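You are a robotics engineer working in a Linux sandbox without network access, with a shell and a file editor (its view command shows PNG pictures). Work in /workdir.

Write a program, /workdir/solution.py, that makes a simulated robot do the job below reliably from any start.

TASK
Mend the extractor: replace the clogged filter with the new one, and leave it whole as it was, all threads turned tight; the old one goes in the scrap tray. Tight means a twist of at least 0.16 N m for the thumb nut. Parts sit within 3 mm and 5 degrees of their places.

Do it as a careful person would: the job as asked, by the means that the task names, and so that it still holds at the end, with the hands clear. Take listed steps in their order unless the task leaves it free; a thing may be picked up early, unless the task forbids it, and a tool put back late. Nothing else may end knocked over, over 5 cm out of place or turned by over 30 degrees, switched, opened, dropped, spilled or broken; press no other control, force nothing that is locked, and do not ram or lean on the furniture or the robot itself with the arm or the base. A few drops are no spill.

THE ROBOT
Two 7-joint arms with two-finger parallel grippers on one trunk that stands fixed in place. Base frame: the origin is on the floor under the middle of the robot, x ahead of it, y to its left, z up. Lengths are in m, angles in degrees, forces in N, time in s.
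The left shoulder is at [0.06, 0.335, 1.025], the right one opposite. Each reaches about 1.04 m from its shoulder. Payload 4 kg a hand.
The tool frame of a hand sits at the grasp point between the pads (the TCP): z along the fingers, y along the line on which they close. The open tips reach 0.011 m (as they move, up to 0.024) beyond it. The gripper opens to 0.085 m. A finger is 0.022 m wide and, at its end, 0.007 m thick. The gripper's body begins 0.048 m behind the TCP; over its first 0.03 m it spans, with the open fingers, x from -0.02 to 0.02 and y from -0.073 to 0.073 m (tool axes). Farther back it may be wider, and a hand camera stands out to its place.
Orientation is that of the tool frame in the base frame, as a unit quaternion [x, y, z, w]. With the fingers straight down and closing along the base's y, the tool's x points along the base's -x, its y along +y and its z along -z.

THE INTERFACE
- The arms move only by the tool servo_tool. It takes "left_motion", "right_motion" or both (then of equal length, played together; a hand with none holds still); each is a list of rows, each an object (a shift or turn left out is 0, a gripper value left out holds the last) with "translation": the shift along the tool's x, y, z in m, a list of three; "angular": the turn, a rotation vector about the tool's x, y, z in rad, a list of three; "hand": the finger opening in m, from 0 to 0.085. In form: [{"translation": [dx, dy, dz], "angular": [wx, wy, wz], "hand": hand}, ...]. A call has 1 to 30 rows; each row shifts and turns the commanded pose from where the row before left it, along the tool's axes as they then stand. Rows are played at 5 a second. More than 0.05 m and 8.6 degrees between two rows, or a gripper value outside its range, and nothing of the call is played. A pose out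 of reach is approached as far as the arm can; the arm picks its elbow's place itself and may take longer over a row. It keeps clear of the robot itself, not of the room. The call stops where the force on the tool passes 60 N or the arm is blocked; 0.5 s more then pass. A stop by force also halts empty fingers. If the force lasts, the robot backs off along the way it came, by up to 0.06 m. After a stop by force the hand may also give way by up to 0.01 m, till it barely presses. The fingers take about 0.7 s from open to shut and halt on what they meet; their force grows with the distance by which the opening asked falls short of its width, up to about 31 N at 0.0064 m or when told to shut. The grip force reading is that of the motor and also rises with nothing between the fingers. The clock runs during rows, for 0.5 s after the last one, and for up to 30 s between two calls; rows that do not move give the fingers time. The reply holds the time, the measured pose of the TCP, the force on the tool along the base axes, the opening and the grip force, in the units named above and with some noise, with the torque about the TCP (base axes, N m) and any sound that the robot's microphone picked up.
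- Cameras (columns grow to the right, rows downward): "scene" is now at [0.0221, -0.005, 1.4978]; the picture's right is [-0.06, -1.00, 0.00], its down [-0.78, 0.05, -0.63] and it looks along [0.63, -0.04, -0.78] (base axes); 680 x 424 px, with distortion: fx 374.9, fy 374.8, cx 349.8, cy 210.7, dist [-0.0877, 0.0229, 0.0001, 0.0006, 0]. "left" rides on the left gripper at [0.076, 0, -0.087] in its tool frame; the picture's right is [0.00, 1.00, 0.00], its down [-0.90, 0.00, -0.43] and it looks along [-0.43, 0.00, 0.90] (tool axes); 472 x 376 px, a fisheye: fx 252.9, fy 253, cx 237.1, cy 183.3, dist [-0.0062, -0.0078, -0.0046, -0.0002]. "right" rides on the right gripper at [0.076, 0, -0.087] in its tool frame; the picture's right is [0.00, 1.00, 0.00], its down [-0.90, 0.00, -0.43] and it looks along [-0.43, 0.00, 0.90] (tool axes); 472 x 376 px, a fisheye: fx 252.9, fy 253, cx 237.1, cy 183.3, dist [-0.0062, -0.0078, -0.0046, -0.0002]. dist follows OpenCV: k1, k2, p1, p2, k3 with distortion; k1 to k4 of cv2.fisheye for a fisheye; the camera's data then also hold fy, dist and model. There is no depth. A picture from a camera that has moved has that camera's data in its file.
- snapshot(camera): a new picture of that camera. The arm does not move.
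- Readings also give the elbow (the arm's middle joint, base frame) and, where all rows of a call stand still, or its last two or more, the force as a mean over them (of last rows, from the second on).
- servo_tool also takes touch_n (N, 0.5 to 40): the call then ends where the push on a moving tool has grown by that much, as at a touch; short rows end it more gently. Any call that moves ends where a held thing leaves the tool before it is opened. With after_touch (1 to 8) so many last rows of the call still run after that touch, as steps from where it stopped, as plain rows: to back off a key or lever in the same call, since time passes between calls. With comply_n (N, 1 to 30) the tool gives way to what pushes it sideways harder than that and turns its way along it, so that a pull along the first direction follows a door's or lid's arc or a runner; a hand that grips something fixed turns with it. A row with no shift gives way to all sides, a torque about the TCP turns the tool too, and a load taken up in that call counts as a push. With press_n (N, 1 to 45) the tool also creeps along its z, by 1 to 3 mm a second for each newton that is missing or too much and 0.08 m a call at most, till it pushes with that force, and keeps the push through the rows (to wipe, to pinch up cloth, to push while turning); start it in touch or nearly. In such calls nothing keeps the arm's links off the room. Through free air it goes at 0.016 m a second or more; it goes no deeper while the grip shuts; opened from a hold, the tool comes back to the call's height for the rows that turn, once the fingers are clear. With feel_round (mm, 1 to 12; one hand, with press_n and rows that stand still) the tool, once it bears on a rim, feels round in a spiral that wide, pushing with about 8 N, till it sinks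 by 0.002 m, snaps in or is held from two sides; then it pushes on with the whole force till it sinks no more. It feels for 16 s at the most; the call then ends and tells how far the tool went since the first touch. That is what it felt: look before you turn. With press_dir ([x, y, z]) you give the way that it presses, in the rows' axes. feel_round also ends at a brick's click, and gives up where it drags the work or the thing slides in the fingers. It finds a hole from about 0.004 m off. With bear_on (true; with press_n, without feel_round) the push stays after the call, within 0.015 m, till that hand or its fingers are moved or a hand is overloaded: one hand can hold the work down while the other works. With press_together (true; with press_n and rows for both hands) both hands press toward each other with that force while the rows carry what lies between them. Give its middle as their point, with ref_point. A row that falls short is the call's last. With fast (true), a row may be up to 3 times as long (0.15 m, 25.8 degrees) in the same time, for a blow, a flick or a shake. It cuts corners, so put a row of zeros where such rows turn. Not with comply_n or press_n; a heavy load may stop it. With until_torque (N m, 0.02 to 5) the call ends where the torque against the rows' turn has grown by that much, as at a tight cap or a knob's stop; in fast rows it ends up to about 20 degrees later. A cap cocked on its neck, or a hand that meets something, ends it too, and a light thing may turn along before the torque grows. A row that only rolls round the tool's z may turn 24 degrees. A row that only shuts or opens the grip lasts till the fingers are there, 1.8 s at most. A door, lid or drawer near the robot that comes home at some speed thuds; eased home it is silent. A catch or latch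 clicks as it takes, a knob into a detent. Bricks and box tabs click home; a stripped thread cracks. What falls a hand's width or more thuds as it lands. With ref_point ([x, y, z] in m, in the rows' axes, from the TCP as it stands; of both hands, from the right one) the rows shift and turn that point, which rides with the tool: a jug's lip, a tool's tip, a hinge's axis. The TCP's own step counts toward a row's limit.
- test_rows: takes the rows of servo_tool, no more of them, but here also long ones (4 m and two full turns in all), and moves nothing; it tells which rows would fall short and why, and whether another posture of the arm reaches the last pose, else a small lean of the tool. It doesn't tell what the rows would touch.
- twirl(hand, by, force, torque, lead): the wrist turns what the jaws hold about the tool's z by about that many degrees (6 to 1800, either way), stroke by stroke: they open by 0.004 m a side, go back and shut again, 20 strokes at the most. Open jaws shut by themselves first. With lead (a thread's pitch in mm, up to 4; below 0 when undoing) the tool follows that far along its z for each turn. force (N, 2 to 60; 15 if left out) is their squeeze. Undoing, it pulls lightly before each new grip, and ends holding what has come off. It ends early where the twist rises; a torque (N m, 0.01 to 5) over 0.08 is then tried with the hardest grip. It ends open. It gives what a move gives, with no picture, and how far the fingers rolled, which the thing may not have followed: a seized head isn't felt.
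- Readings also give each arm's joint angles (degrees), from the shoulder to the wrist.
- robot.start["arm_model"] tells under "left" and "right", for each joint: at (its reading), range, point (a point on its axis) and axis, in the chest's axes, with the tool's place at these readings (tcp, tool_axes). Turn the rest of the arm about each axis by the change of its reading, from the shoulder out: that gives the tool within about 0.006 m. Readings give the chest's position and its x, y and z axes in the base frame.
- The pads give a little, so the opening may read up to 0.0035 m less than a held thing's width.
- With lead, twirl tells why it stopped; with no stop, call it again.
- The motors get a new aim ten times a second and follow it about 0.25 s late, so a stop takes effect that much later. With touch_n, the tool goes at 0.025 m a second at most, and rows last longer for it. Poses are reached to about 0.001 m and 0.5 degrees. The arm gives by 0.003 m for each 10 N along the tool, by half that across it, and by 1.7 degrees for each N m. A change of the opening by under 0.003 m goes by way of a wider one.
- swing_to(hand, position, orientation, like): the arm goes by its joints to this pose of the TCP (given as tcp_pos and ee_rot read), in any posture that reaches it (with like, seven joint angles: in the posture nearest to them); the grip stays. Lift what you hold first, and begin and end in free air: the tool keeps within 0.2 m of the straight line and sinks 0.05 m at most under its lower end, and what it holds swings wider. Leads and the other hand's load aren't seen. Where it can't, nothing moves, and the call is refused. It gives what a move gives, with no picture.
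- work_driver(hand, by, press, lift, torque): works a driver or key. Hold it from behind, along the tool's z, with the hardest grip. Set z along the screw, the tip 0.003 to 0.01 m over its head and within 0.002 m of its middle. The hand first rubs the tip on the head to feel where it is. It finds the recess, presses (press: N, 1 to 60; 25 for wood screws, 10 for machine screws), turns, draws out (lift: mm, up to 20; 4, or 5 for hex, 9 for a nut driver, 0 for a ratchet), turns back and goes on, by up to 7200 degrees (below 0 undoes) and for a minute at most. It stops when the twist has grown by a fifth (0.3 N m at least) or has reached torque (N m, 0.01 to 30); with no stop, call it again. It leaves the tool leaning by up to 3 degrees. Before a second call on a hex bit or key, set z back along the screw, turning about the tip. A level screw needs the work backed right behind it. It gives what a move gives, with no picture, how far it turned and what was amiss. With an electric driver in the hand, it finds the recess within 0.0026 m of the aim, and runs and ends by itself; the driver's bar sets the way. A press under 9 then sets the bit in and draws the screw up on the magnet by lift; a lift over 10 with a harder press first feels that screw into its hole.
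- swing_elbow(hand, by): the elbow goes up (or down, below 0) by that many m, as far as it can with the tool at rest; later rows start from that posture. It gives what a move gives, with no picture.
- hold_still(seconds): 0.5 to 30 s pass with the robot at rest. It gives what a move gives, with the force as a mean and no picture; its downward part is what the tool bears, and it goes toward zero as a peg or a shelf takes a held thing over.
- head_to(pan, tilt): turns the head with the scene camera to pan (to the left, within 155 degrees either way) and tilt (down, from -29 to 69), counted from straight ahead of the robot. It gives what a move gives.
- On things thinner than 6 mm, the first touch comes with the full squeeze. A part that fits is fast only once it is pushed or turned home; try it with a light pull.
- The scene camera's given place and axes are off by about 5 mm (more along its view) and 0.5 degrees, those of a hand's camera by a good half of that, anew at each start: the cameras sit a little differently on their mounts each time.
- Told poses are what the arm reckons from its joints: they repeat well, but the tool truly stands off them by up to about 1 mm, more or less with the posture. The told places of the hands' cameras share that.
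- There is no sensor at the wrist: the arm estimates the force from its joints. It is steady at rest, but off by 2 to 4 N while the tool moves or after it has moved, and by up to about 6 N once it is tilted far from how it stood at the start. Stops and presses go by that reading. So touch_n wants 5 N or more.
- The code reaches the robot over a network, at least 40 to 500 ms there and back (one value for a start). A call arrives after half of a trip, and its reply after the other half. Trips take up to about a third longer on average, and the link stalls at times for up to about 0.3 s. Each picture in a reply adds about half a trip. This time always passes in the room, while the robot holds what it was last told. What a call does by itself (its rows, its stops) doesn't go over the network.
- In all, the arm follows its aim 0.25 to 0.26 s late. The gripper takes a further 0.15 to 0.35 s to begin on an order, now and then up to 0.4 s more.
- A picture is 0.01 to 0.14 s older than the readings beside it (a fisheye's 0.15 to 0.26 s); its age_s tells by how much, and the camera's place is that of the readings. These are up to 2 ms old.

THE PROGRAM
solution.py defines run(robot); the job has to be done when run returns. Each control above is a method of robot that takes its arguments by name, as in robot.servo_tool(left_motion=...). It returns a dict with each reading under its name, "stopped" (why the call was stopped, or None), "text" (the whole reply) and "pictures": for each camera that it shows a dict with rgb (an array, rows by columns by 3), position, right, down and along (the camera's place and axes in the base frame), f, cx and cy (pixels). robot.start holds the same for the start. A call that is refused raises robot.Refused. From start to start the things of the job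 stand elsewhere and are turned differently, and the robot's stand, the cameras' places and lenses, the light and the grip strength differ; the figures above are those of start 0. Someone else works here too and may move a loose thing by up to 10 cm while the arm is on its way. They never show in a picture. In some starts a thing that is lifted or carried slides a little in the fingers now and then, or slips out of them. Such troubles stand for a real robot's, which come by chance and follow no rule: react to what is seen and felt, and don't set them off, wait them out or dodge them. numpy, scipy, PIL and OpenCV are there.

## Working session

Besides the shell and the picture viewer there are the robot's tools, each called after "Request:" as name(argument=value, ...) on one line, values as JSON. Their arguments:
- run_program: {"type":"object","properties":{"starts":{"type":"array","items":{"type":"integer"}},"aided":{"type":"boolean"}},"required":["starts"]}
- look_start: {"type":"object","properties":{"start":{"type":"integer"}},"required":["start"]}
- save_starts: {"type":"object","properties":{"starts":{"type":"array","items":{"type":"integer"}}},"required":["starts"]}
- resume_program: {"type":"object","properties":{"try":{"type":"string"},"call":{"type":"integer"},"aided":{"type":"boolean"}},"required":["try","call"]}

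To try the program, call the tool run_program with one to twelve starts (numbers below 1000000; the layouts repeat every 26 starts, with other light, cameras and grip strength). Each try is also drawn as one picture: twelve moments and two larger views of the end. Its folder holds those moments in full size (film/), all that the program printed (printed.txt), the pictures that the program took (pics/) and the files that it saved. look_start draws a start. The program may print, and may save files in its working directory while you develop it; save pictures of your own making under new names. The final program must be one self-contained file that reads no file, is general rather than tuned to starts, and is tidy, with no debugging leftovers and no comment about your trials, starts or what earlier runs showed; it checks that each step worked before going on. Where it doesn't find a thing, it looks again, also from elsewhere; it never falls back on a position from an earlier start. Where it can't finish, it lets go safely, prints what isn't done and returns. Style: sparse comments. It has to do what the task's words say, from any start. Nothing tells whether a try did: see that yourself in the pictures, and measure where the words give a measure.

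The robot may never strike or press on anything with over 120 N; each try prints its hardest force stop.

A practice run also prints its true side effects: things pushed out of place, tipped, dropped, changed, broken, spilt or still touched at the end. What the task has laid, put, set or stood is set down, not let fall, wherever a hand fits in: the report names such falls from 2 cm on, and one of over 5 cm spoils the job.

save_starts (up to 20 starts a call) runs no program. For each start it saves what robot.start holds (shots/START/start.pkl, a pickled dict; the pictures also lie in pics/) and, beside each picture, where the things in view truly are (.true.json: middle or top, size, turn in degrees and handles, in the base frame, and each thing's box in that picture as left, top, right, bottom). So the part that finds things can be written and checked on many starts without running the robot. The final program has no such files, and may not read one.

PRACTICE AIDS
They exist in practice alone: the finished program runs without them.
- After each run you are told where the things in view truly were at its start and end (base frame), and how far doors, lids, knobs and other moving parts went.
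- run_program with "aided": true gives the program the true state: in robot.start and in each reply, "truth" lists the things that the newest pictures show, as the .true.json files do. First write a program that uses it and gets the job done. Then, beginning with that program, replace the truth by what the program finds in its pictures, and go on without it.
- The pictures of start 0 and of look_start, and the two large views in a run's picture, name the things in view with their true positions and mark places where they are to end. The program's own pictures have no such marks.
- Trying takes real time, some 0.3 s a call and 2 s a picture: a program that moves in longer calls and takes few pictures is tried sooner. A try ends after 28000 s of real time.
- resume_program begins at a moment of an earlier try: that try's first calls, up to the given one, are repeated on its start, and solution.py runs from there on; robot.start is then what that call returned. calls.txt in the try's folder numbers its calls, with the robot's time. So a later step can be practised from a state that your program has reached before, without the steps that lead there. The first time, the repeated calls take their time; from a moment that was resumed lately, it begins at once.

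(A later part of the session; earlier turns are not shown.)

```bash
cd /workdir && sed -n 1,480p src/c_job.py
```

```text
# ---------------------------------------------------------------- the parts

class Part:
    """half: half length and width; height: of its top face over what it stands on; crown: what
    stands above that face; width and depth: of the grip; grips: its turns, each with a cost."""

    def __init__(self, name, edges, half, height, crown=0.0, width=0.0, depth=0.0, grips=(), looks=None, pleats=None):
        self.name, self.edges, self.half, self.height, self.crown = name, edges, np.array(half), height, crown
        self.width, self.depth, self.grips, self.looks, self.pleats = width, depth, grips, looks, pleats
        self.pose, self.fell, self.failed_grasps, self.failed_places = None, False, [], []

    def outline(self):
        x, y = (np.linspace(-h, h, 7) for h in self.half)
        return np.vstack([grid(x, y), grid(x, y, -self.height)])

    def distance(self, points):
        return box_distance(points, self.pose, self.half, 0, -self.height).min()

    def is_at(self, pose, within):
        return self.pose is not None and np.linalg.norm(pose.p - self.pose.p) < within

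    def recognised(self, view, pose):
        """Away from where it last was, a part must also have the right colours."""
        return self.looks is None or self.is_at(pose, 0.02) or self.looks(view, pose)

    def grasps(self, place):
        """Poses of the hand that grip it at this place, each with a cost."""
        for turn, cost in self.grips:
            for lean in range(8, 34, 3):
                pose = place @ Pose((self.depth + 0.011 * np.sin(np.radians(lean))) * UP, down(turn, lean))
                failures = sum(pose.R[:, 1] @ failed.R[:, 1] > 0.9 for failed in self.failed_grasps)
                yield pose, cost + lean / 20 + 4 * failures * self.fell

    def fills(self, gap):
        return abs(gap - self.width) < 0.003

    def approach(self):
        return (self.crown - self.depth + 0.008) * self.pose.R[:, 2]

    def squared(self, held, gap):
        """How it sits once the pads have closed on it."""
        return Pose(held.p * [1, 0, 1], held.R)

    def put_at(self, spot, held):
        """Its pose when it is set down on a spot of the bench."""
        return Pose(spot + self.height * UP, rot('z', 90))


DBG = []
class Nut(Part):
    """A knurled disc on a collar. After a fall it may lie at any of the tilts in RESTS; the hand
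    then stands it up in stages, leaning one way as it takes it and the other as it sets it down."""
    RESTS = ((0, 0), (28, 0.0045), (52, 0), (90, 0), (105, 0.001), (180, 0))
    LEANS = (-30, 48)
    MIDDLE = -DISC / 2 * UP

    def __init__(self, end):
        super().__init__('thumb nut', nut_edges, (0.013, 0.013), NUT_HEIGHT, width=0.0255, depth=-0.013)
        self.seat = np.array([end * STUD, 0, NUT_HEIGHT])
        self.on_stud, self.risen = True, 0.0

    def outline(self):
        rims = (0.013, 0.0), (0.013, -DISC), (COLLAR, -NUT_HEIGHT)
        return np.vstack([circle(UP, radius, ANY, z)[:, :3] for radius, z in rims])

    def resting(self, R, foot):
        """Its pose with the disc's middle over foot and its lowest point at foot's height."""
        pose = Pose(foot - R @ self.MIDDLE, R)
        return pose.moved((foot[2] - (pose @ self.outline())[:, 2].min()) * UP)

    def match(self, view, patch, foot):
        """The pose near foot that best explains an orange patch, by edges and by silhouette."""
        def judged(start, tilting):
            found = fit(view, nut_edges, start, [0.01, 0.01, 0.0008, tilting, tilting, 0.2], near=tilting > 0.01)
            cover = found.score if self.on_stud else 2 * overlap(view, found.pose, patch) - 1
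            DBG.append((found, cover)); del DBG[:-900]
            return found._replace(score=(found.score + cover) / 2)

        fits = [judged(self.resting(np.eye(3), foot + shift), 0.005) for shift in SHIFTS]
        for tilt, sunk in () if self.on_stud else self.RESTS:
            starts = [laid_over(view, self.resting(rot('yz', [tilt, yaw]), foot - sunk * UP), patch.middle)
                      for yaw in range(0, 360 if tilt % 180 else 1, 15)]
            starts.sort(key=lambda start: overlap(view, start, patch))
            fits += [judged(start, 0.05 if tilt % 180 else 0.005) for start in starts[-4:]]
        favour = 0.06 if self.fell else 0.11
        return max(fits, key=lambda f: merit(f) + (f.pose.tilt < 3) * (favour - 0.3 * mottling(view, f.pose)))

    def righted(self, held):
        """The most upright attitude into which the leaning hand can turn it."""
        x, y, z = held.R[:, 2]
        middle, half = np.mean(self.LEANS), np.ptp(self.LEANS) / 2
        lean = middle + np.clip(wrap(np.degrees(np.arctan2(x, -z)) - middle), -half, half)
        return down(0, lean * (abs(y) < 0.6)) @ held.R

    def grasps(self, place):
        foot = place @ self.MIDDLE - (0.006 if place.tilt > 150 else 0.012) * UP
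        axis, tilted = place.R[:, 2], place.tilt > 12
        for turn in np.arange(0, 360, 15) + (flat(axis) > 0.2) * np.degrees(np.arctan2(axis[1], axis[0])):
            closing = down(turn)[:, 1]
            askew = abs(axis @ closing)
            cost = 10 * min(askew, 1 - askew ** 2) + sum(4 * (g.R[:, 1] @ closing) ** 20 for g in self.failed_grasps)
            for lean in (0, 12, 24) + (*self.LEANS, -15, 36) * tilted:
                R = down(turn, lean)
                pose = Pose(foot + (0.003 + 0.011 * flat(R[:, 2])) * UP + 0.01 * R[:, 2] * [1, 1, 0], R)
                yield pose, cost + abs(lean) / 20 + Pose(foot, self.righted(pose.inv() @ place)).tilt / 5

    def fills(self, gap):
        return super().fills(gap) or (flat(self.pose.R[:, 2]) > 0.7 and abs(gap - NUT_HEIGHT) < 0.003)

    def approach(self):
        return 0.028 * UP if self.pose.tilt > 12 else 0.023 * UP

    def squared(self, held, gap):
        axis = held.R[:, 2]
        along = axis * ([1, 0, 1] if gap > 0.022 else [0, 1, 0])
        along /= np.linalg.norm(along) + 1e-9
        R = from_vec(np.cross(axis, along)) @ held.R
        return Pose((held @ self.MIDDLE) * [1, 0, 1] - R @ self.MIDDLE + [0, 0.003 * along[1], 0], R)

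    def put_at(self, spot, held):
        return self.resting(self.righted(held), spot)


def box_distance(points, pose, half, top, bottom):
    local = pose.inv() @ points
    outside = np.c_[np.abs(local[:, :2]) - half, np.maximum(local[:, 2] - top, bottom - local[:, 2])]
    return np.linalg.norm(np.maximum(outside, 0), axis=1) + np.minimum(outside.max(1), 0)


# ---------------------------------------------------------------- the job

CELL = 0.004
STROKE = 280
NUT_OPEN = 0.038
TIGHT = 0.25
RESTING = [0.02, 0.02, 0.003, 0.003, 0.003, 0.2]
LEANING = [0.02, 0.02, 0.02, 0.2, 0.2, 0.2]
TILTS = [Pose([0, 0, 0], from_vec(0.26 * axis)) for axis in grid((-1, 0, 1), (-1, 0, 1)) if flat(axis) < 1.1]
# A filter with one edge on the floor of the recess and its underside on the rim.
PROPPED = [Pose([0.06 - run, 0, -RECESS_DEPTH], rot('y', -np.degrees(np.arctan2(RECESS_DEPTH, run))))
           @ Pose([0.059, 0, 0.012]) for run in np.arange(0.118, 0.055, -0.003)]


class Job:
    def __init__(self, robot):
        self.robot = robot
        self.left, self.right = self.arms = Arm(robot, 'left'), Arm(robot, 'right')
        knob = {'crown': 0.02, 'width': 0.0234, 'depth': 0.0025,
                'grips': [(turn, 3 * (turn % 180 > 0)) for turn in range(0, 360, 30)]}
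        tab = {'crown': 0.012, 'width': 0.008, 'depth': 0.0015, 'grips': [(0, 0), (180, 0)]}
        self.housing = Part('extractor', housing_edges, (0.084, 0.068), HOUSING_HEIGHT)
        self.guard = Part('guard', guard_edges, (0.083, 0.066), GUARD_THICKNESS, **knob)
        self.old = Part('clogged filter', framed_filter_edges(-LIGHTER, 0.005, 0.008), (0.059, 0.059), 0.012,
                        looks=looks_clogged, pleats=-LIGHTER, **tab)
        self.new = Part('new filter', new_filter_edges, (0.059, 0.059), 0.012, looks=looks_new, pleats=LIGHTER, **tab)
        self.tray = Part('scrap tray', tray_edges, (0.095, 0.08), 0.03, looks=looks_red)
        self.nuts = [Nut(-1), Nut(1)]
        self.parts = [self.housing, self.guard, self.old, self.new, self.tray, *self.nuts]
        self.table = self.bench = self.guard_spot = None
        self.scene_shift = np.zeros(3)
        self.level_felt = False

    @property
    def carry(self):
        return self.table + 0.136

    # -------- moving about

    def rise(self, arm):
        if self.table is not None and arm.tip.p[2] < self.carry - 0.004:
            arm.go(arm.tip.moved((self.carry - arm.tip.p[2]) * UP), step=0.02)

    def travel(self, arm, goal, hand=None):
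        """Go to a pose, above everything on the bench, with the other arm out of the way."""
        other = self.right if arm is self.left else self.left
        self.rest(other)
        self.fly(arm, goal, hand)

    def fly(self, arm, goal, hand=None):
        if self.table is None or (flat(goal.p - arm.tip.p) < 0.006 and (arm.tip.inv() @ goal).angle < 6):
            arm.go(goal, hand=hand)
            return
        self.rise(arm)
        over = goal.moved(max(self.carry - goal.p[2], 0) * UP)
        if arm.load and goal.tilt > 160:
            arm.go(*([over, over, goal] if over.p[2] > goal.p[2] else [goal]), step=0.025)
            return
        arm.go(over, hand=hand, step=0.025 if arm.load else 0.035)
        if over.p[2] > goal.p[2] and arm.go(goal, step=0.01, touch_n=12):
            raise Setback(f'the {arm.side} hand met something on its way down')

    def rest(self, arm):
        goal = Pose([0.42, 0.40 * arm.sign, 1.0], down(arm.work_yaw))
        if arm.load:
            R = goal.R if arm.cramped else arm.tip.R
            goal = arm.drawn_in(Pose([self.housing.pose.p[0] - 0.06, 0.38 * arm.sign, self.carry], R))
        if arm.cramped:
            arm.uncramp(Pose([*goal.p[:2], 1.0], goal.R))
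        if np.linalg.norm(goal.p - arm.tip.p) > 0.02:
            self.fly(arm, goal)

    def crowding(self, pose, gap, part):
        """A cost for how near the hand comes to the things on the bench, the studs and the knob."""
        points = pose @ hand_points(gap)
        rooms = [box_distance(points - self.housing.pose.R @ [x, 0, 0], self.housing.pose, (half, half), 0.024, 0).min()
                 for x, half in ((-STUD, 0.005), (0, 0.012), (STUD, 0.005))]
        rooms += [other.distance(points) for other in self.parts if other is not part and other.pose is not None]
        cost = sum(200 * max(0.012 - room, 0) + 20 * (room < 0.002) for room in rooms)
        line_of_sight = pose @ np.outer(np.linspace(0.3, 0.7, 5), [0.076, 0, -0.134])
        return cost + 2 * (part in self.nuts and self.housing.distance(line_of_sight) < 0.008)

    def awkwardness(self, arm, pose, gap, part, yaw):
        """A cost for a working pose of the hand: reach, wrist range, neighbours, turn from yaw."""
        heading = arm.heading(pose.R)
        lifted = pose.moved((min(self.carry - pose.p[2], 0.02 if part in self.nuts else 0.07)) * UP)
        cost = abs(heading - yaw) / 100 + 100 * (abs(heading - arm.middle_yaw) > 152)
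        cost += 100 * (arm.overreach(pose) > 0.003) + 1000 * max(arm.overreach(lifted), 0)
        # A leaning wrist keeps away from the back of the bench and from the other arm.
        wrist, (dx, dy, _) = pose @ [0, 0, -WRIST], -WRIST * pose.R[:, 2]
        cost += 20 * (dx > 0.08 and wrist[0] > self.housing.pose.p[0] + 0.1)
        cost += 20 * (dy * arm.sign < -0.08 and wrist[1] * arm.sign < -0.2)
        if pose.p[2] < self.table + 0.04 or (part in self.nuts and not arm.load):
            cost += self.crowding(pose, gap, part)
        return cost

    def on_bench(self, part, within=0.004):
        return abs(part.pose.p[2] - part.height - self.table) < within

    def filter_seat(self):
        return self.housing.pose.moved(-FILTER_SINK * UP)

    def guard_seated(self):
        miss = self.housing.pose.moved(GUARD_THICKNESS * UP).inv() @ self.guard.pose
        return flat(miss.p) < 0.011 and abs(miss.p[2]) < 0.0025 and miss.tilt < 1.2 and abs(wrap(miss.yaw, 180)) < 8

    # -------- seeing

    def sight(self, view, part, middle, half, expected=False):
        """The pose of a part within half of middle, or None. expected: it was just seen there."""
        if part in self.nuts:
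            return self.sight_nut(view, part, middle, max(half))
        is_filter, top = part.pleats is not None, self.housing.pose
        cell, step = (0.002, 3) if view.fisheye else (0.003, 4)
        need = (0.66 - 0.08 * part.fell if view.fisheye else 0.6) - 0.2 * (part is self.tray)

        def starts(heights, count):
            return [pose for z in heights
                    for pose in search(view, part.edges, middle, half, z, cell, range(0, 180, step), count)]

        def plausible(f):
            if f.seen < 0.3 or (f.pose @ part.outline())[:, 2].min() < self.table - (0.005 if view.fisheye else 0.02):
                return False
            # The rim of the recess has a filter's outline too, and the cards at the back show the parts.
            if is_filter and f.pose.tilt < 5 and np.linalg.norm(f.pose.p - top.p) < 0.008:
                return False
            if f.pose.tilt > 5 and f.pose.p[0] > top.p[0] + 0.16:
                return False
            if is_filter and not view.fisheye and not part.fell and flat(f.pose.p - top.p) < 0.1:
                return False
            return f.score > need - 0.2 * (expected and part.is_at(f.pose, 0.012)) and part.recognised(view, f.pose)

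        if is_filter and view.fisheye and not (expected and flat(part.pose.p - top.p) > 0.08):
            if part.fell:
                pose = self.sight_on_housing(view, part, expected)
            else:
                top = self.sight(view, self.housing, top.p, half, expected) or top
                pose = self.sight_in_seat(view, part, top)
            if pose is not None:
                return pose
        heights = [self.table + part.height]
        if part is self.guard:
            heights.append(self.table + HOUSING_HEIGHT + GUARD_THICKNESS)
        fits = [fit(view, part.edges, start, RESTING if start.tilt < 3 else LEANING, near=near)
                for start in [part.pose] * bool(part.pose) + starts(heights, 5) for near in (False, True)]
        if is_filter and view.fisheye:
            best = max(fits, key=merit).pose.level(heights[0])
            fits += [fit(view, part.edges, best.moved(shift), RESTING, near=True) for shift in SHIFTS]
        fits = list(filter(plausible, fits))
        if part.grips and (not fits or (part.fell and not expected)):
            rough = starts(self.table + np.arange(0.015, 0.11, 0.015), 3)
            leaning = best_fits(view, part.edges, [start @ tilt for start in rough for tilt in TILTS], LEANING)
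            if is_filter and view.fisheye:
                leaning = [fit(view, part.edges, along_bar(view, f.pose), LEANING, near=True) for f in leaning]
            fits += filter(plausible, [f._replace(score=f.score - 0.04) for f in leaning])
        return max(fits, key=merit).pose if fits else None

    def sight_in_seat(self, view, part, rim):
        seat = rim.moved(-FILTER_SINK * UP)
        sunk = fit(view, sunk_filter_edges(part.pleats), seat, [0.0003] * 3 + [0.001] * 3)
        if rim is self.housing.pose or sunk.score < 0.28 or sunk.seen < 0.5 or not part.recognised(view, seat):
            return None
        self.update(self.housing, rim)
        return self.filter_seat()

    def sight_on_housing(self, view, part, expected):
        """A fallen filter: in its seat, flat on the housing or propped on the rim."""
        top, model = self.housing.pose, framed_filter_edges(part.pleats, 0.008, 0.006)
        firm, loose = [0.001, 0.001, 0.0005, 0.003, 0.003, 0.01], [0.01, 0.01, 0.001, 0.01, 0.01, 0.1]
        if expected:
            found = fit(view, model, part.pose, firm, near=True)
            return found.pose if found.score > 0.38 and found.seen > 0.5 else None
        sunk = [self.filter_seat()] + [top.turned(side) @ pose for side in range(0, 360, 90) for pose in PROPPED]
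        lying = search(view, model, top.p, (0.07, 0.07), top.p[2] + part.height, 0.002, range(0, 180, 3))
        fits = [found for starts, spread in ((sunk, firm), (lying, loose))
                for found in best_fits(view, model, [along_bar(view, start) for start in starts], spread)]
        found = max(fits, key=merit)
        return found.pose if found.score > 0.46 and found.seen > 0.65 and part.looks(view, found.pose) else None

    def floors(self, view, pixel, nut):
        """What a nut at this pixel may rest on: points under it, the highest first."""
        if nut.on_stud:
            yield view.ground(pixel, nut.pose.p[2] - 0.006) - 0.012 * UP
            return
        tops = [(Pose(self.stud(nut)), np.zeros(2), NUT_HEIGHT - THREAD), (self.guard.pose, self.guard.half, 0.0)]
        tops += [(part.pose, part.half, TRAY_DEPTH * (part is self.tray)) for part in (self.old, self.new, self.tray)
                 if part.pose and self.on_bench(part, 0.01)]
        for pose, half, sunk in tops + [(Pose(self.table * UP), np.full(2, np.inf), 0.0)]:
            foot = view.ground(pixel, pose.p[2] - sunk + 0.011) - 0.011 * UP
            outside = box_distance(foot[None], pose, half, 1, -1)[0]
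            in_housing = self.housing.distance(foot[None] + 0.011 * UP) < 0.004
            if outside < 0.008 and not in_housing and foot[0] < self.housing.pose.p[0] + 0.2:
                yield foot
            if outside < -0.008:
                return

    def sight_nut(self, view, nut, middle, radius):
        twin, found = self.nuts[nut is self.nuts[0]], []
        view = view.without(twin.pose @ twin.outline())
        below_guard = view.without(self.guard.pose @ self.guard.outline())
        for patch in orange_patches(view):
            size = np.sqrt(patch.mask.sum()) / view.lens['f']
            feet = [foot for foot in self.floors(view, patch.middle, nut) if flat(foot - middle) < radius
                    and (0.008 if view.fisheye else 0.014) < size * np.linalg.norm(foot - view.camera.p) < 0.038]
            if feet and view.fisheye:
                views = [view if foot[2] > self.table + 0.04 else below_guard for foot in feet]
                found.append(max((nut.match(v, patch, foot) for v, foot in zip(views, feet)), key=merit))
            elif feet:
                found.append(Fit(nut.resting(np.eye(3), feet[0]), 1.0, 1.0))
        found = [f for f in found if f.score > (0.55 if nut.fell else 0.62) and f.seen > 0.55]
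        return min(found, key=lambda f: flat(f.pose.p - middle) - 0.2 * f.score).pose if found else None

    def spot(self, arm, part, view=None, expected=True):
        """Look for a part from where the hand is; tells whether it was seen."""
        view = view or arm.look()
        if part not in self.nuts:
            view = view.without_fingers(arm.gap)
        if arm.load:
            view = view.without(arm.tip @ arm.held @ arm.load.outline())
        pose = self.sight(view, part, part.pose.p, (0.16, 0.16), expected)
        if pose is not None:
            self.update(part, pose)
        return pose is not None

    def update(self, part, pose):
        part.pose = (pose.level(pose.p[2]) if pose.tilt < 1.2 else pose).facing_like(part.pose)
        part.fell |= pose.tilt > 12
        if part is self.guard and (any(nut.on_stud for nut in self.nuts) or self.guard_seated()):
            part.pose = part.pose.facing_like(self.housing.pose)
            self.housing.pose = part.pose.moved(-GUARD_THICKNESS * UP)
            for nut in self.nuts:
                if nut.on_stud:
                    nut.pose = Pose(part.pose @ nut.seat + nut.risen * UP)

    def overview(self, pan=0):
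        for arm in self.arms:
            self.rest(arm)
        self.robot.head_to(pan=pan, tilt=50)
        view = View(self.robot.snapshot(camera='scene')['pictures']['scene'])
        view.camera.p += self.scene_shift
        return view

    def viewpoint(self, arm, part):
        if arm.load:
            R = rot('z', arm.work_yaw - arm.heading(arm.held.R.T)) @ arm.held.R.T
            back = 0.07 * R[:, 0] if arm.load in self.nuts else [arm.load.half[1] + 0.045, 0, 0]
        else:
            R = down(arm.work_yaw, 10)
            back = (0.01 + 0.3 * max(self.carry - part.pose.p[2] - 0.04, 0)) * R[:, 0]
        return Pose([*(part.pose.p - back)[:2], self.carry], R)

    def locate(self, arm, part):
        """Find a part with the hand's camera: where it last was, where the head sees it, round about."""
        shifts = [(0, 0, 0), None, (-0.08, 0, 0.05), (0, 0.12, 0.05), (0, -0.12, 0.05), (0.06, 0, 0.05)]
        for shift in shifts:
            if shift is None:
                pose = self.sight(self.overview(), part, self.housing.pose.p, (0.3, 0.55))
                if pose is None:
                    continue
                self.update(part, pose)
                shift = (0, 0, 0)
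            for _ in range(3):
                before = part.pose.p
                goal = arm.drawn_in(self.viewpoint(arm, part).moved(shift))
                self.travel(arm, goal, None if arm.load else WIDE)
                if not self.spot(arm, part, expected=False):
                    break
                if flat(part.pose.p - before) < 0.03 and not any(shift):
                    return
                shift = (0, 0, 0)
        raise Setback(f'the {part.name} is not to be seen')

    def measure_hold(self, arm):
        """Measure in the newest picture how the load sits in the fingers."""
        part, view, start = arm.load, arm.view, arm.tip @ arm.held
        if part in self.nuts:
            spread = [0.002, 0.0005, 0.0005, 0.002, 0.02, 0.001]
        else:
            spread, view = [0.005, 0.001, 0.005, 0.001, 0.15, 0.01], view.without_fingers(arm.gap)
        found = fit(view, part.edges, start, spread, arm.tip.R)
        if found.score < (0.72 if part in self.nuts else 0.82):
            spread = [0.005, 0.001, 0.005, 0.002, 0.15, 0.01]
            depths = (-0.014, -0.009, -0.004, 0, 0.005) if part in self.nuts else (0, 0.005)
            slides = [arm.tip @ Pose([x, 0, z], rot('y', pitch)) @ arm.grasped for x in (-0.006, 0, 0.006)
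                      for z in depths for pitch in (-24, -12, 0, 12, 24)]
            slid = max((fit(view, part.edges, s, spread, arm.tip.R) for s in slides), key=lambda f: f.score)
            found = slid if slid.score > found.score + 0.06 else found
        if found.score < 0.5:
            raise Setback(f'the {part.name} is not seen in the fingers')
        arm.held, arm.hold_view = arm.tip.inv() @ found.pose, view

    def pleats_kept(self, arm):
        """Whether the held filter looks in the newest picture as it did in the one before."""
        corners = arm.hold_view.camera @ arm.view.camera.inv() @ arm.tip @ arm.held @ grid(*[(-0.055, 0.055)] * 2)
        kept = same_pleats(arm.hold_view, arm.view, corners)
        if kept:
            arm.hold_view = arm.view.without_fingers(arm.gap)
        return kept

    def hold_kept(self, arm):
        """Whether the load sits in the fingers as it did; if not, it is measured anew."""
        before = arm.held
        if arm.load is not self.new:
            self.measure_hold(arm)
            change = before.inv() @ arm.held
            return np.linalg.norm(change.p) < 0.0015 and change.tilt < 3
        if self.pleats_kept(arm):
            return True
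        # The dark filter's outline shows only against the bare bench.
        self.hover(arm, *self.parking(arm), arm.yaw)
        return False

    # -------- getting ready

    def survey(self):
        for pan in (0, 25, -25):
            view = self.overview(pan)
            for z in (0.82, 0.78, 0.86, 0.74, 0.90):
                starts = search(view, closed_extractor_edges, (0.65, 0), (0.25, 0.4), z, 0.003, range(0, 180, 4))
                found = max((fit(view, closed_extractor_edges, start, [0.01] * 3 + [0.003, 0.003, 0.1])
                             for start in starts), key=lambda f: f.score * f.seen)
                if found.score * found.seen > 0.62:
                    self.update(self.guard, found.pose)
                    self.table = found.pose.p[2] - HOUSING_HEIGHT - GUARD_THICKNESS
                    for part in (self.new, self.tray):
                        part.pose = self.sight(view, part, found.pose.p, (0.3, 0.55)) or part.pose
                    if self.new.pose and self.tray.pose:
                        self.map_bench(view)
                        return True
        raise Setback('the extractor, the new filter and the scrap tray are not all to be seen')

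    def map_bench(self, view):
        points, rgb, seen = view.plan(self.housing.pose.p, (0.3, 0.55), self.table, CELL)
        front = self.housing.pose.p + grid(np.linspace(-0.17, -0.11, 7), np.linspace(-0.12, 0.08, 11))
        front[:, 2] = self.table
        r, g, b = np.moveaxis((cv2.GaussianBlur(rgb, (0, 0), 0.8) + 1) / view.colour(front), -1, 0)
        bare = (r > 0.5) & (np.abs(g / r - 1) < 0.06) & (b < 1.05 * r)
        taped = (r > 0.7) & (g > 0.82 * r) & (b < 0.85 * g)
        free = cv2.medianBlur(np.uint8(seen & (bare | taped)), 3) > 0
        under_filter = box_distance(points.reshape(-1, 3), self.new.pose, self.new.half, 1, -1) < 0.02
        self.bench = points, free | under_filter.reshape(free.shape)

    def calibrate(self, arm):
        """Find where the camera sits on the hand, from two looks at the guard half a turn apart."""
        for _ in range(2):
            before, looks = self.guard.pose.p, []
            for yaw in (arm.work_yaw + 180 * arm.sign, arm.work_yaw):
                self.travel(arm, arm.drawn_in(Pose([*before[:2], self.carry], down(yaw))), WIDE)
                view = arm.look().without_fingers(arm.gap)
```

```bash
cd /workdir && sed -n 481,980p src/c_job.py
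```

```text
                starts = [start for z in before[2] + np.array([-0.007, 0, 0.007])
                          for start in search(view, guard_edges, before, (0.13, 0.13), z, 0.002, range(0, 180, 3))]
                found = max(best_fits(view, guard_edges, starts, [0.02, 0.02, 0.01, 0.005, 0.005, 0.2]), key=merit)
                if found.score < 0.62:
                    self.locate(arm, self.guard)
                    raise Setback('the guard is not where it was')
                looks.append((arm.tip.R, found.pose))
            (R1, first), (R2, second) = looks
            error = np.linalg.lstsq((R1 - R2)[:, :2], first.p - second.p, rcond=None)[0]
            if np.linalg.norm(error) > 0.014:
                raise Setback('the guard was moved')
            arm.camera_place[:2] -= error
            seen = second.level(second.p[2]).moved(-R2[:, :2] @ error)
            self.update(self.guard, seen)
            if flat(seen.p - before) < 0.04:
                break
        if not self.level_felt:
            self.feel_level(arm, before)
        level = self.table + HOUSING_HEIGHT + GUARD_THICKNESS
        arm.camera_place[2] += seen.p[2] - level
        self.update(self.guard, seen.level(level))
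        return True

    def feel_level(self, arm, scene_guard):
        """Touch a nut to learn the true height, and set the head camera's findings right by it."""
        top = min((nut.pose.p for nut in self.nuts), key=lambda p: flat(p - arm.shoulder))
        above = Pose(top + 0.014 * UP, down(arm.work_yaw))
        self.travel(arm, above, 0.0)
        arm.settle(above)
        if arm.feel_down(top[2] - 0.014, 5) < 0.003:
            raise Setback('no nut is felt where it was seen')
        level = arm.tip.p[2] - NUT_HEIGHT
        self.rise(arm)
        shift = np.r_[self.guard.pose.p[:2], level] - scene_guard
        self.table, self.level_felt = level - HOUSING_HEIGHT - GUARD_THICKNESS, True
        if flat(shift) < 0.03:
            self.scene_shift = shift
        shift = np.r_[self.scene_shift[:2], shift[2]]
        self.new.pose, self.tray.pose = self.new.pose.moved(shift), self.tray.pose.moved(shift)
        self.bench = self.bench[0] + shift, self.bench[1]

    # -------- picking and placing

    def free_spots(self, arm, part, lasting=True):
        """Points of the bench within the arm's reach and with room for a part, the best first."""
        points, bare = self.bench
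        edge = int(np.median([np.argmax(column) for column in bare.T if column.any()]))
        taken = np.zeros_like(bare)
        others = [(other.pose, other.half) for other in self.parts if other is not part and other.pose]
        if self.guard_spot is not None and part is not self.guard and lasting:
            others.append((self.guard.put_at(self.guard_spot, None), self.guard.half))
        for pose, half in others + [(Pose(pose.p), np.array([0.02, 0.02])) for pose in part.failed_places]:
            taken |= (box_distance(points.reshape(-1, 3), pose, half, 1, -1) < 0).reshape(bare.shape)

        def room(mask, half):
            kernel = np.ones(2 * np.rint(half[::-1] / CELL).astype(int) + 1)
            inside = cv2.erode(np.uint8(mask), kernel, borderValue=0)
            return cv2.distanceTransform(inside, cv2.DIST_L2, 3) * CELL

        inland = points[..., 0] - points[edge, 0, 0]
        if part in self.nuts:
            near, gap = self.stud(part), room(bare & ~taken, part.half)
            cost = 10 * np.maximum(0.033 - gap, 0) + np.maximum(0.16 - inland, 0)
            cost += 9 * ~self.nearest_arm(near).reaches(points)
        else:
            near = self.housing.pose.p + [-0.1, 0.15 * arm.sign, 0]
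            gap, overhang = room((bare | (inland < 1.5 * CELL)) & ~taken, part.half), part.half[1] - inland
            backdrop = 0.02 * (part is self.new)
            cost = 10 * np.maximum(0.025 + backdrop - gap, 0) + 5 * np.maximum(overhang + backdrop, 0)
            cost += 9 * (overhang > 0.04)
        cost = cost + np.linalg.norm(points[..., :2] - near[:2], axis=-1) + 9 * (gap < 0.011)
        cost += 9 * ~arm.reaches(points)
        points, cost = points[::2, ::2].reshape(-1, 3), cost[::2, ::2].ravel()
        for i in np.argsort(cost)[:min((cost < 9).sum(), 600)]:
            yield np.r_[points[i, :2], self.table]

    def placing(self, arm, target, turns, yaw=None):
        """The handiest pose of the hand that puts its load at target, turned by one of turns."""
        poses = [target.swivelled(turn) @ arm.held.inv() for turn in turns]
        yaw = arm.work_yaw if yaw is None else yaw
        return min(poses, key=lambda pose: self.awkwardness(arm, pose, arm.width + 0.02, arm.load, yaw))

    def turns(self, part):
        return range(0, 360, 15 if part in self.nuts else 180)

    def grasp(self, arm, part, bound_for):
        """The handiest grasp among those with which the hand reaches bound_for."""
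        options = []
        for pose, cost in part.grasps(part.pose):
            cost += self.awkwardness(arm, pose, part.width + 0.02, part, arm.work_yaw)
            if bound_for:
                ends = [bound_for.turned(turn) @ part.pose.inv() @ pose for turn in (0, 180)]
                cost += 0.3 * min(self.awkwardness(arm, end, 0.0, part, arm.work_yaw) for end in ends)
            options.append((cost, pose))
        _, pose = min(options, key=lambda option: option[0])
        if arm.overreach(pose) > 0.006:
            raise Setback(f'the {part.name} is out of reach')
        return pose

    def pick(self, arm, part, bound_for=None):
        """Take up a part that has just been located."""
        grasp = self.grasp(arm, part, bound_for)
        try:
            for _ in range(3):
                before = part.pose.p
                self.travel(arm, grasp.moved(part.approach()), part.width + 0.022)
                if not self.spot(arm, part):
                    raise Setback(f'the {part.name} is no longer there')
                grasp = self.grasp(arm, part, bound_for)
                if np.linalg.norm(part.pose.p - before) < 0.005:
                    break
            self.close_on(arm, part, grasp)
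        except Setback:
            part.failed_grasps.append(grasp)
            raise
        part.failed_grasps.clear()
        if not self.take_up(arm, part):
            raise Setback(f'the {part.name} is stuck')

    def close_on(self, arm, part, grasp):
        self.travel(arm, grasp.moved(part.approach()))
        arm.settle(grasp.moved(part.approach()))
        if part.pose.tilt > 3 and part not in self.nuts:
            arm.go(grasp, step=0.0025, touch_n=7)
        elif arm.feel_down(grasp.p[2], 7) > 0.004:
            raise Setback(f'the fingers do not get down beside the {part.name}')
        arm.grip(0.0)
        if not part.fills(arm.gap):
            arm.grip(part.width + 0.02)
            raise Setback(f'the fingers did not close on the {part.name}')

    def take_up(self, arm, part):
        """Lift what the fingers have closed on; if it holds fast, leave it."""
        arm.load, arm.width = part, arm.gap
        arm.held = arm.grasped = part.squared(arm.tip.inv() @ part.pose, arm.gap)
        part.fell, part.failed_places, start = False, [], arm.tip
        height, force = (0.012, 7) if part in self.nuts else (0.03, 12)
        if arm.go(start.moved(height * UP), step=0.004, touch_n=force):
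            arm.feel_down(start.p[2])
            self.release(arm)
            return False
        if part in self.nuts:
            arm.go(start.moved(0.038 * UP), step=0.02)
        elif part is not self.new:
            self.rise(arm)
        arm.look()
        self.measure_hold(arm)
        return True

    def release(self, arm):
        part, arm.load = arm.load, None
        part.pose = arm.tip @ arm.held
        arm.grip(arm.width + 0.013)

    def hover(self, arm, target, turns, yaw=None):
        self.travel(arm, self.placing(arm, target, turns, yaw).moved(0.035 * UP))
        arm.look()
        self.measure_hold(arm)

    def set_down(self, arm, target, turns):
        """Set the load down gently; tells whether it met its support at the right height."""
        part = arm.load
        self.hover(arm, target, turns)
        goal = self.placing(arm, target, turns, arm.yaw)
        goal.p[2] = max(goal.p[2], self.table + 0.011 * flat(goal.R[:, 2]))
        arm.go(goal.moved(0.02 * UP), step=0.02)
        short = arm.feel_down(goal.p[2] - 0.004)
        if short > 0.008:
            return False
        if short < 0.001:
            arm.feel_down(goal.p[2] - 0.018)
        self.release(arm)
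        self.update(part, part.pose if target.tilt > 25 else part.pose.level(target.p[2]))
        self.rise(arm)
        return True

    def parking(self, arm):
        """A place for the load. A nut that is not yet upright there needs room for the next grasp."""
        def handy(hand, pose):
            return self.awkwardness(hand, pose, part.width + 0.02, part, hand.heading(pose.R)) < 1.5

        part = arm.load
        sample = part.put_at(np.zeros(3), arm.held)
        if sample.tilt < 25:
            for spot in self.free_spots(arm, part):
                pose = self.placing(arm, sample.moved(spot), self.turns(part))
                if handy(arm, pose):
                    return sample.moved(spot), self.turns(part)
        else:
            own, grasps = self.nearest_arm(self.stud(part)), list(part.grasps(sample))
            least = min(cost for _, cost in grasps)
            grasps = [sample.inv() @ grasp for grasp, cost in grasps if cost < least + 1.5]
            for spot in self.free_spots(arm, part, lasting=False):
                for place in (sample.moved(spot).swivelled(turn) for turn in range(0, 360, 30)):
                    if handy(arm, place @ arm.held.inv()) and any(handy(own, place @ grasp) for grasp in grasps):
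                        return place, [0]
        raise Setback(f'there is no free place for the {part.name}')

    def put_aside(self, arm):
        part = arm.load
        for _ in range(3):
            place, turns = self.parking(arm)
            part.failed_places.append(place)
            if self.set_down(arm, place, turns):
                return
        raise Setback(f'the {part.name} does not get down onto the bench')

    def fit_onto(self, arm, base, place, drop, yaw=None):
        """Bring the load to its place on base, from drop above it, and let go once it is down."""
        part, misses = arm.load, 0
        slack, lowest = (0.005, -FILTER_SINK) if part is self.new else (0.0025, 0.0)

        def goal():
            target = base.pose.level(base.pose.p[2]) @ Pose(place)
            return self.placing(arm, target, self.turns(part), yaw)

        for _ in range(7):
            if arm.held.tilt < 130:
                raise Setback(f'the {part.name} is held too aslant')
            self.locate(arm, base)
            if base is self.guard and not self.guard_seated():
                raise Setback('the guard is no longer on the studs')
            if not self.hold_kept(arm):
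                continue
            if arm.overreach(goal().moved(drop * UP)) > 0.007 or goal().p[2] < base.pose.p[2] + lowest:
                raise Setback(f'the {part.name} is held too awkwardly')
            self.travel(arm, goal().moved((drop + 0.003) * UP))
            before, view = goal(), arm.look()
            if not self.hold_kept(arm):
                continue
            if base is self.guard and not (self.spot(arm, base, view) and flat(goal().p - before.p) < 0.003):
                continue
            arm.settle(goal().moved(drop * UP))
            z = goal().p[2]
            arm.feel_down(z - 0.003)
            for way in ({}, {'feel_round': 3}):
                if z + slack < arm.tip.p[2] < z + drop - 0.002:
                    arm.play([STILL] * 10, press_n=8, press_dir=(-UP @ arm.tip.R).tolist(), **way)
            if arm.tip.p[2] < z + slack and (part is not self.new or arm.look() and self.pleats_kept(arm)):
                self.release(arm)
                return
            misses += 1
            if misses == 3:
                break
        raise Setback(f'the {part.name} does not go into its place')

    # -------- the nuts

    def stud(self, nut):
        return self.housing.pose @ (nut.seat + GUARD_THICKNESS * UP)

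    def nearest_arm(self, point):
        return min(self.arms, key=lambda arm: flat(point - arm.shoulder))

    def find_nut(self, nut):
        """Find a loose nut. One that fell or strayed is set upright near its stud."""
        def arm_for(point):
            return own if own.reaches(point, 0.02) and point[1] * own.sign > -0.2 else self.nearest_arm(point)

        own = self.nearest_arm(self.stud(nut))
        for _ in range(6):
            self.locate(arm_for(nut.pose.p), nut)
            if flat(nut.pose.p - self.stud(nut)) < 0.006 and nut.pose.tilt < 25:
                nut.on_stud, nut.fell = True, False
                return
            if self.on_bench(nut) and own.reaches(nut.pose.p, 0.02) and not nut.fell:
                return
            nut.fell, arm = True, arm_for(nut.pose.p)
            self.pick(arm, nut)
            self.put_aside(arm)
        raise Setback('the thumb nut does not come to stand upright')

    def spot_on_stud(self, arm, nut):
        if not self.spot(arm, nut) or flat(nut.pose.p - self.stud(nut)) > 0.007:
            nut.on_stud, nut.fell = False, True
            raise Setback('the thumb nut is not seen on its stud')

    def round_nut(self, arm, nut, yaw, look):
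        """Set the open fingers round a nut on its stud, upright and at this yaw."""
        if arm.gap < NUT_OPEN - 0.004:
            arm.grip(NUT_OPEN)
        if abs(arm.yaw - yaw) > 10:
            arm.play(roll(arm.yaw - yaw) + [STILL])
        if look:
            self.spot_on_stud(arm, nut)
        arm.settle(Pose(nut.pose.p + nut.depth * UP, down(yaw)), 0.0008)

    def reach_nut(self, arm, nut):
        self.locate(arm, self.guard)
        yaw = arm.work_yaw if nut.pose.p[1] * arm.sign > self.guard.pose.p[1] * arm.sign else 3 * arm.work_yaw
        for _ in range(3):
            before = nut.pose.p
            above = Pose(before + 0.006 * UP, down(yaw))
            if arm.overreach(above) > 0.008:
                raise Setback('the thumb nut is out of reach')
            self.travel(arm, above, NUT_OPEN)
            self.spot_on_stud(arm, nut)
            if flat(nut.pose.p - before) < 0.004:
                break
        arm.settle(Pose(nut.pose.p + 0.004 * UP, down(yaw)), 0.0015)
        if arm.feel_down(nut.pose.p[2] + nut.depth, 7) > 0.004:
            raise Setback('the fingers do not get down beside the thumb nut')

    def follow_thread(self, nut, degrees):
        low = (self.guard.pose @ nut.seat)[2]
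        nut.risen = np.clip(nut.pose.p[2] - low - PITCH * degrees / 360, 0, THREAD)
        nut.pose = Pose([*nut.pose.p[:2], low + nut.risen])

    def unscrew(self, arm, nut):
        self.reach_nut(arm, nut)
        yaw, needed = arm.middle_yaw - STROKE / 2, int(360 * THREAD / PITCH / STROKE)
        for stroke in range(needed + 6):
            self.round_nut(arm, nut, yaw, stroke % 3 == 0)
            arm.play([SHUT] + roll(-STROKE, -PITCH * STROKE / 360) + [{'hand': NUT_OPEN}] + roll(STROKE))
            self.follow_thread(nut, -STROKE)
            if stroke >= needed:
                self.round_nut(arm, nut, arm.work_yaw, True)
                arm.grip(0.0)
                nut.on_stud = False
                if abs(arm.gap - nut.width) < 0.002 and self.take_up(arm, nut):
                    return
                nut.on_stud = True
        raise Setback('the thumb nut does not come off')

    def tighten(self, arm, nut):
        self.reach_nut(arm, nut)
        yaw = arm.middle_yaw + STROKE / 2
        for stroke in range(13):
            self.round_nut(arm, nut, yaw, stroke % 3 == 0)
            sink = PITCH * STROKE / 360 + 0.001 * (stroke == 0)
            firm = arm.play([SHUT] + roll(STROKE, sink), until_torque=TIGHT)
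            self.follow_thread(nut, yaw - arm.yaw)
            if firm or stroke > 7:
                self.round_nut(arm, nut, arm.middle_yaw + 60, True)
                stopped = arm.twirl(360, torque=TIGHT if stroke < 10 else 0.2, lead=1000 * PITCH)
                arm.grip(NUT_OPEN)
                if stopped and 'torque' in stopped:
                    return
                self.follow_thread(nut, 360)
        raise Setback('the thumb nut does not come tight')

    def nut_rise(self, arm, nut):
        """How far a nut stands above its seat, by touch."""
        top = self.guard.pose @ nut.seat
        above = Pose([*nut.pose.p[:2], top[2] + THREAD + 0.006], down(arm.yaw))
        arm.go(above, step=0.01)
        arm.grip(0.0)
        arm.feel_down(top[2] - 0.004, 5)
        rise = arm.tip.p[2] - top[2]
        self.rise(arm)
        return rise

    # -------- the steps; each tells whether its aim is seen to be reached

    def take_nut_off(self, nut):
        arm = self.nearest_arm(self.stud(nut))
        if self.guard_spot is None:
            self.guard_spot = next(self.free_spots(self.right, self.guard), None)
        if not nut.on_stud:
            self.find_nut(nut)
        if not nut.on_stud:
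            return True
        self.unscrew(arm, nut)
        self.put_aside(arm)
        return False

    def take_guard_off(self):
        arm = self.right
        self.locate(arm, self.guard)
        if self.on_bench(self.guard) and self.guard.pose.tilt < 3:
            self.guard_spot = None
            return True
        self.pick(arm, self.guard)
        self.put_aside(arm)
        return False

    def scrap_old_filter(self):
        arm = self.left
        self.old.pose = self.old.pose or self.filter_seat()
        self.locate(arm, self.old)
        if flat(self.old.pose.p - self.housing.pose.p) > 0.1:
            self.locate(arm, self.tray)
            corners = self.tray.pose.inv() @ self.old.pose @ self.old.outline()
            if (np.abs(corners[:, :2]) < self.tray.half).all() and corners[:, 2].max() < -0.006 and not self.old.fell:
                return True
        self.pick(arm, self.old)
        self.locate(arm, self.tray)
        floor = self.tray.pose.level(self.table + self.tray.height - TRAY_DEPTH + self.old.height)
        inward = floor.R[:, 0] * np.sign(floor.R[:, 0] @ (arm.shoulder - floor.p))
        if not self.set_down(arm, floor.moved(0.012 * inward), range(0, 360, 90)):
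            raise Setback('the clogged filter does not get down into the tray')
        return False

    def fit_new_filter(self):
        arm = self.right
        self.locate(arm, self.new)
        if self.new.is_at(self.filter_seat(), 0.001) and not self.new.fell:
            return True
        from_bench = self.on_bench(self.new)
        self.pick(arm, self.new, self.filter_seat())
        if from_bench:
            self.fit_onto(arm, self.housing, -FILTER_SINK * UP, FILTER_SINK + self.new.height + 0.02)
        else:
            self.put_aside(arm)
        return False

    def fit_guard(self):
        arm = self.right
        self.locate(arm, self.guard)
        if self.guard_seated() and not self.guard.fell:
            return True
        self.pick(arm, self.guard, self.housing.pose.moved(GUARD_THICKNESS * UP))
        self.fit_onto(arm, self.housing, GUARD_THICKNESS * UP, 0.023)
        return False

    def fit_nut(self, nut):
        arm = self.nearest_arm(self.stud(nut))
        if not self.guard_seated() and not self.fit_guard():
            return False
        if not nut.on_stud:
            self.find_nut(nut)
        if not nut.on_stud:
            self.pick(arm, nut)
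            outward = self.stud(nut) - self.housing.pose.p
            yaw = arm.heading(down(np.degrees(np.arctan2(outward[1], outward[0]))))
            self.fit_onto(arm, self.guard, nut.seat + THREAD * UP, 0.011, yaw)
            nut.on_stud, nut.risen = True, THREAD
        self.tighten(arm, nut)
        if self.nut_rise(arm, nut) < 0.002:
            return True
        self.unscrew(arm, nut)
        raise Setback('the thumb nut came tight before it was down')

    # -------- the whole

    def recover(self):
        """Empty the hands without letting anything fall, and lift them."""
        for arm in self.arms:
            for attempt in range(4):
                try:
                    if not arm.load and arm.gap < NUT_OPEN - 0.005:
                        arm.grip(min(arm.gap + 0.014, NUT_OPEN))
                    if arm.cramped:
                        self.rest(arm)
                    if arm.load and attempt < 2:
                        arm.grip(0.0)
                        self.put_aside(arm)
                    elif arm.load:
                        arm.load.fell = True
                        arm.feel_down(self.table)
                        self.release(arm)
                    self.rise(arm)
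                    break
                except (Setback, self.robot.Refused) as trouble:
                    print(f'While clearing the {arm.side} hand: {trouble}')

    def persist(self, aim, step, *arguments):
        for _ in range(8):
            try:
                if step(*arguments):
                    print(f'Done: {aim}.')
                    return True
            except (Setback, self.robot.Refused) as trouble:
                print(f'Trying to {aim}: {trouble}')
                self.recover()
        return False

    def steps(self):
        yield 'find the parts', self.survey
        first = min(self.arms, key=lambda arm: min(flat(nut.pose.p - arm.shoulder) for nut in self.nuts))
        for arm in sorted(self.arms, key=lambda arm: arm is not first):
            yield f'calibrate the {arm.side} camera', self.calibrate, arm
        self.nuts.sort(key=lambda nut: -nut.pose.p[1])
        for side, nut in zip(('left', 'right'), self.nuts):
            yield f'take off the {side} thumb nut', self.take_nut_off, nut
        yield 'take off the guard', self.take_guard_off
        yield 'put the clogged filter in the scrap tray', self.scrap_old_filter
        yield 'fit the new filter', self.fit_new_filter
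        yield 'fit the guard', self.fit_guard
        for side, nut in zip(('right', 'left'), self.nuts[::-1]):
            yield f'fit and tighten the {side} thumb nut', self.fit_nut, nut
        yield 'see that the clogged filter is still in the scrap tray', self.scrap_old_filter


def run(robot):
    job = Job(robot)
    for aim, *step in job.steps():
        if not job.persist(aim, *step):
            print(f'Not done: could not {aim}; the later steps are left undone too.')
            break
    job.recover()
    for arm in job.arms:
        job.persist(f'clear the {arm.side} hand', lambda: job.rest(arm) or True)
```

```bash
cd /workdir && cat dev/ed.py dev/rp.py dev/lg.sh dev/t42.py; cat dev/t53.py; cat dev/z_drop2.py; ls; ls runs 2>/dev/null | tail -20
```

```text
def sub(f,a,b,n=1):
    s=open(f).read(); assert s.count(a)>=1,(f,a); assert n!=1 or s.count(a)==1,(f,a,s.count(a)); open(f,'w').write(s.replace(a,b))
def between(f,a,b,new):
    s=open(f).read(); i=s.index(a); j=s.index(b,i); open(f,'w').write(s[:i]+new+s[j:])
A,B,C,D='src/a_vision.py','src/b_arm.py','src/c_job.py','src/z_debug.py'
import sys,pickle,glob,os; sys.path[:0]=['dev']
import sol
from sol import *
from t1 import draw,mont,fmt
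from top import load
def records(run):
    d=glob.glob(f'runs/{run}')[0]
    snaps=[int(l.split()[0]) for l in open(d+'/calls.txt') if l.strip().endswith('snapshot')]
    pics=[f for f in sorted(glob.glob(d+'/pics/*.png')) if not os.path.basename(f).startswith('000')]
    m=dict(zip(snaps,pics)); out=[]
    with open(d+'/views.pkl','rb') as f:
        while True:
            try: r=pickle.load(f)
            except EOFError: break
            r['file']=m[max(k for k in m if k<=r['n'])]; out.append(r)
    return out
def view(r,gap=None):
    v=View(load(r['file'])); v.camera=Pose(r['p'],r['R'])
    if 'open' in r: v.open=np.float32(np.unpackbits(r['open']).reshape(v.open.shape))
    elif gap: v=v.without_fingers(gap)
    return v
def get(run,n,k=0): return [r for r in records(run) if r['n']==n][k]
def crop(v,model,pose,sc=4,h=45):
    im=draw(v,model,pose,sc); c=(v.project(pose.p)*sc).astype(int); h*=sc
    im=cv2.copyMakeBorder(im,h,h,h,h,0); return im[c[1]:c[1]+2*h,c[0]:c[0]+2*h]
class Fake:
    Refused=RuntimeError
    start=pickle.load(open('shots/0/start.pkl','rb'))
NAMES = {'extractor': 'fume extractor', 'guard': 'filter guard'}
TOP = {'extractor': 0.031, 'guard': -0.008, 'clogged filter': 0.0, 'new filter': 0.0, 'thumb nut': 0.009, 'scrap tray': 0.015}
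def true(r,name=None,near=None):
    name=name or r['part']
    T=[t for t in r.get('truth') or [] if t['name']==NAMES.get(name,name)]
    if not T: return None
    t=min(T,key=lambda t:0 if near is None else flat(near-t['centre']))
    return Pose(t['centre']+TOP[name]*UP,rot('z',t['yaw']+90*(name=='scrap tray')))
def job(r):
    j=Job(Fake); j.table=r['table']
    for q,(pose,fell,on) in zip(j.parts,r['parts']):
        q.pose=pose and Pose(*pose); q.fell=fell
        if on is not None: q.on_stud=on
    return j,j.parts[r['index']]
#!/bin/bash
# lg.sh run from to [all]
awk -v a=$2 -v b=$3 '{n=substr($2,2)+0} n>=a&&n<=b' runs/$1/log.txt | if [ -n "$4" ]; then grep -v '  hold_'; else grep -v '  servo\|  hold_\| locate \| recover$'; fi | sed 's/^ *[0-9.]* //; s/  */ /g; s/true yaw/ty/; s/clogged filter/old/g; s/thumb nut/nut/g; s/stopped in row/row/; s/(left hand)//; s/(right hand)//' | cut -c1-${W:-150}
import sys; sys.path[:0]=['dev']
from rp import *
ims=[]
for a in sys.argv[2:]:
    run,ns=a.split(':'); R=records(run)
    for n in map(int,ns.split(',')):
        r=min(R,key=lambda r:abs(r['n']-n)); im=cv2.imread(r['file'])
        if im.shape[1]>500: im=cv2.resize(im,(472,294))
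        cv2.putText(im,f"{run[9:]} {r['n']}",(5,20),0,0.6,(0,255,0),2); ims.append(im)
mont(ims,int(sys.argv[1]))
import sys; sys.path[:0]=['dev']
from rp import *
import time
from multiprocessing import Pool
cv2.setNumThreads(1)
def seen_from(v,frame):
    w=copy(v); w.camera=frame.inv()@v.camera; return w
def one(a):
    run,n=a
    r=[r for r in records(run) if r['n']==n and r['part'] in ('clogged filter','new filter','guard') and 'got' in r][0]
    T=true(r); v=view(r); j,part=job(r); middle=r['args'][0]
    t=[t for t in r['truth'] if t['name']==NAMES.get(r['part'],r['part'])][0]
    s=f"{run} {n} {r['part'][:3]} t{t['tilt']} off {flat(middle-T.p)*1000:.0f}"
    def rep(fits,t0):
        fits=[f for f in fits if f.seen>0.3]
        f=max(fits,key=merit); return ' | %.2f/%.2f e%d t%d %s %.0fs'%(f.score,f.seen,np.linalg.norm(f.pose.p-T.p)*1000,f.pose.tilt,'ok' if part.looks is None or part.looks(v,f.pose) else 'LOOKS',time.time()-t0)
    t0=time.time()
    rough=[p for z in j.table+np.arange(0.015,0.11,0.015) for p in search(v,part.edges,middle,(0.16,0.16),z,0.002,range(0,180,3),3)]
    t1=time.time()-t0
    s+=rep(best_fits(v,part.edges,[a@b for a in rough for b in TILTS],LEANING),t0)
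    t0=time.time()-t1
    T2=[Pose([0,0,0])]+[Pose([0,0,0],rot('zyz',[-d,a,d])) for a in (15,30) for d in range(0,360,90)]
    s+=rep(best_fits(v,part.edges,[a@b for a in rough for b in T2],LEANING),t0)
    t0=time.time()
    frames=[Pose([*middle[:2],j.table+z],rot('yz',[a,d])) for z in np.arange(-0.02,0.15,0.02) for a,ds in ((0,[0]),(25,range(0,360,45))) for d in ds]
    st=[fr@p for fr in frames for p in search(seen_from(v,fr),part.edges,(0,0),(0.13,0.13),0,0.003,range(0,180,4),2)]
    s+=rep(best_fits(v,part.edges,st,LEANING),t0)
    return s
J=[]
for d in sorted(glob.glob('runs/02[3-9]*')+['runs/014_start2']):
    run=d[5:]; k=0
    for r in records(run):
        if 'parts' in r and r['part'] in ('clogged filter','new filter','guard') and r['parts'][r['index']][1] and 'scene' not in r['file'] and not r['args'][2]:
            T=true(r); t=[t for t in r['truth'] if t['name']==NAMES.get(r['part'],r['part'])]
            if T and 5<t[0]['tilt']<90 and (flat(T.p-r['parts'][0][0][0])>0.05 or r['part']=='guard') and k<7: J.append((run,r['n'])); k+=1
with Pool(2) as P:
    for o in P.imap(one,J): print(o,flush=True)

_D = {'left': 0, 'rng': None, 'job': None}
_play0 = Arm.play
def _play(s, rows, **until):
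    job, rng = _D['job'], _D['rng']
    if s.load and s.load not in job.nuts and _D['left'] > 0 and len(rows) > 3 and 'press_n' not in until:
        ends = [s.tip @ TIP.inv()]
        for row in rows: ends.append(ends[-1] @ Pose(row.get('translation', [0, 0, 0]), from_vec(row.get('angular', [0, 0, 0]))))
        near = [k for k, e in enumerate(ends) if 1 < k < len(rows) and (flat(e.p - job.housing.pose.p) < 0.11 or (s.load is job.old and flat(e.p - job.tray.pose.p) < 0.13))]
        if near and rng.random() < _D['p']:
            k = rng.choice(near); _D['left'] -= 1
            if _play0(s, rows[:k], **until): return True
            part, s.load = s.load, None
            part.pose, part.fell = s.tip @ s.held, True
            _play0(s, [{'hand': s.width + 0.012}] + [STILL] * 4)
            msg = '  DROP %s from %s at #%d' % (part.name, _mm(part.pose.p - job.housing.pose.p), _S['n']); print(msg); _w(msg)
            raise Setback('dropped')
        _D['p'] += 0.12 * bool(near)
    return _play0(s, rows, **until)
Arm.play = _play
def _drops(robot):
    job = _D['job'] = Job(robot); _D['rng'] = np.random.default_rng(int(1e4 * sum(robot.start['left_tcp_pos'])) + SEED)
    for aim, *step in job.steps():
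        if aim == 'take off the guard': break
        job.persist(aim, *step)
    def pull():
        job.locate(job.right, job.new)
        if job.on_bench(job.new): return True
        job.pick(job.right, job.new); job.put_aside(job.right); return False
    plan = [('guard off', job.take_guard_off, 1), ('old', job.scrap_old_filter, 2), ('new', job.fit_new_filter, 1)]
    plan += [('pull', pull, 0), ('new', job.fit_new_filter, 1)] * 3 + [('guard on', job.fit_guard, 2)]
    for aim, step, n in plan:
        _D['left'], _D['p'], t0 = n, 0.25, _S['t']
        ok = job.persist(aim, step)
        print('   ', ok, '%d s' % (_S['t'] - t0), flush=True)
        if not ok or _S["t"] > 1700: break
    _D['left'] = 0; job.recover(); job.overview()
SEED = 2
def run(robot):
    try: _drops(_Robot(robot))
    except Exception: _w(traceback.format_exc()); raise
__pycache__
build.sh
dev
pics
runs
shots
solution.py
src
start0
023_start21
023_start29
023_start35
023_start40
023_start41
023_start42
023_start43
023_start46
023_start49
023_start51
024_start12
024_start19
024_start2
024_start46
024_start9
025_start12
025_start19
025_start22
025_start3
025_start7
```

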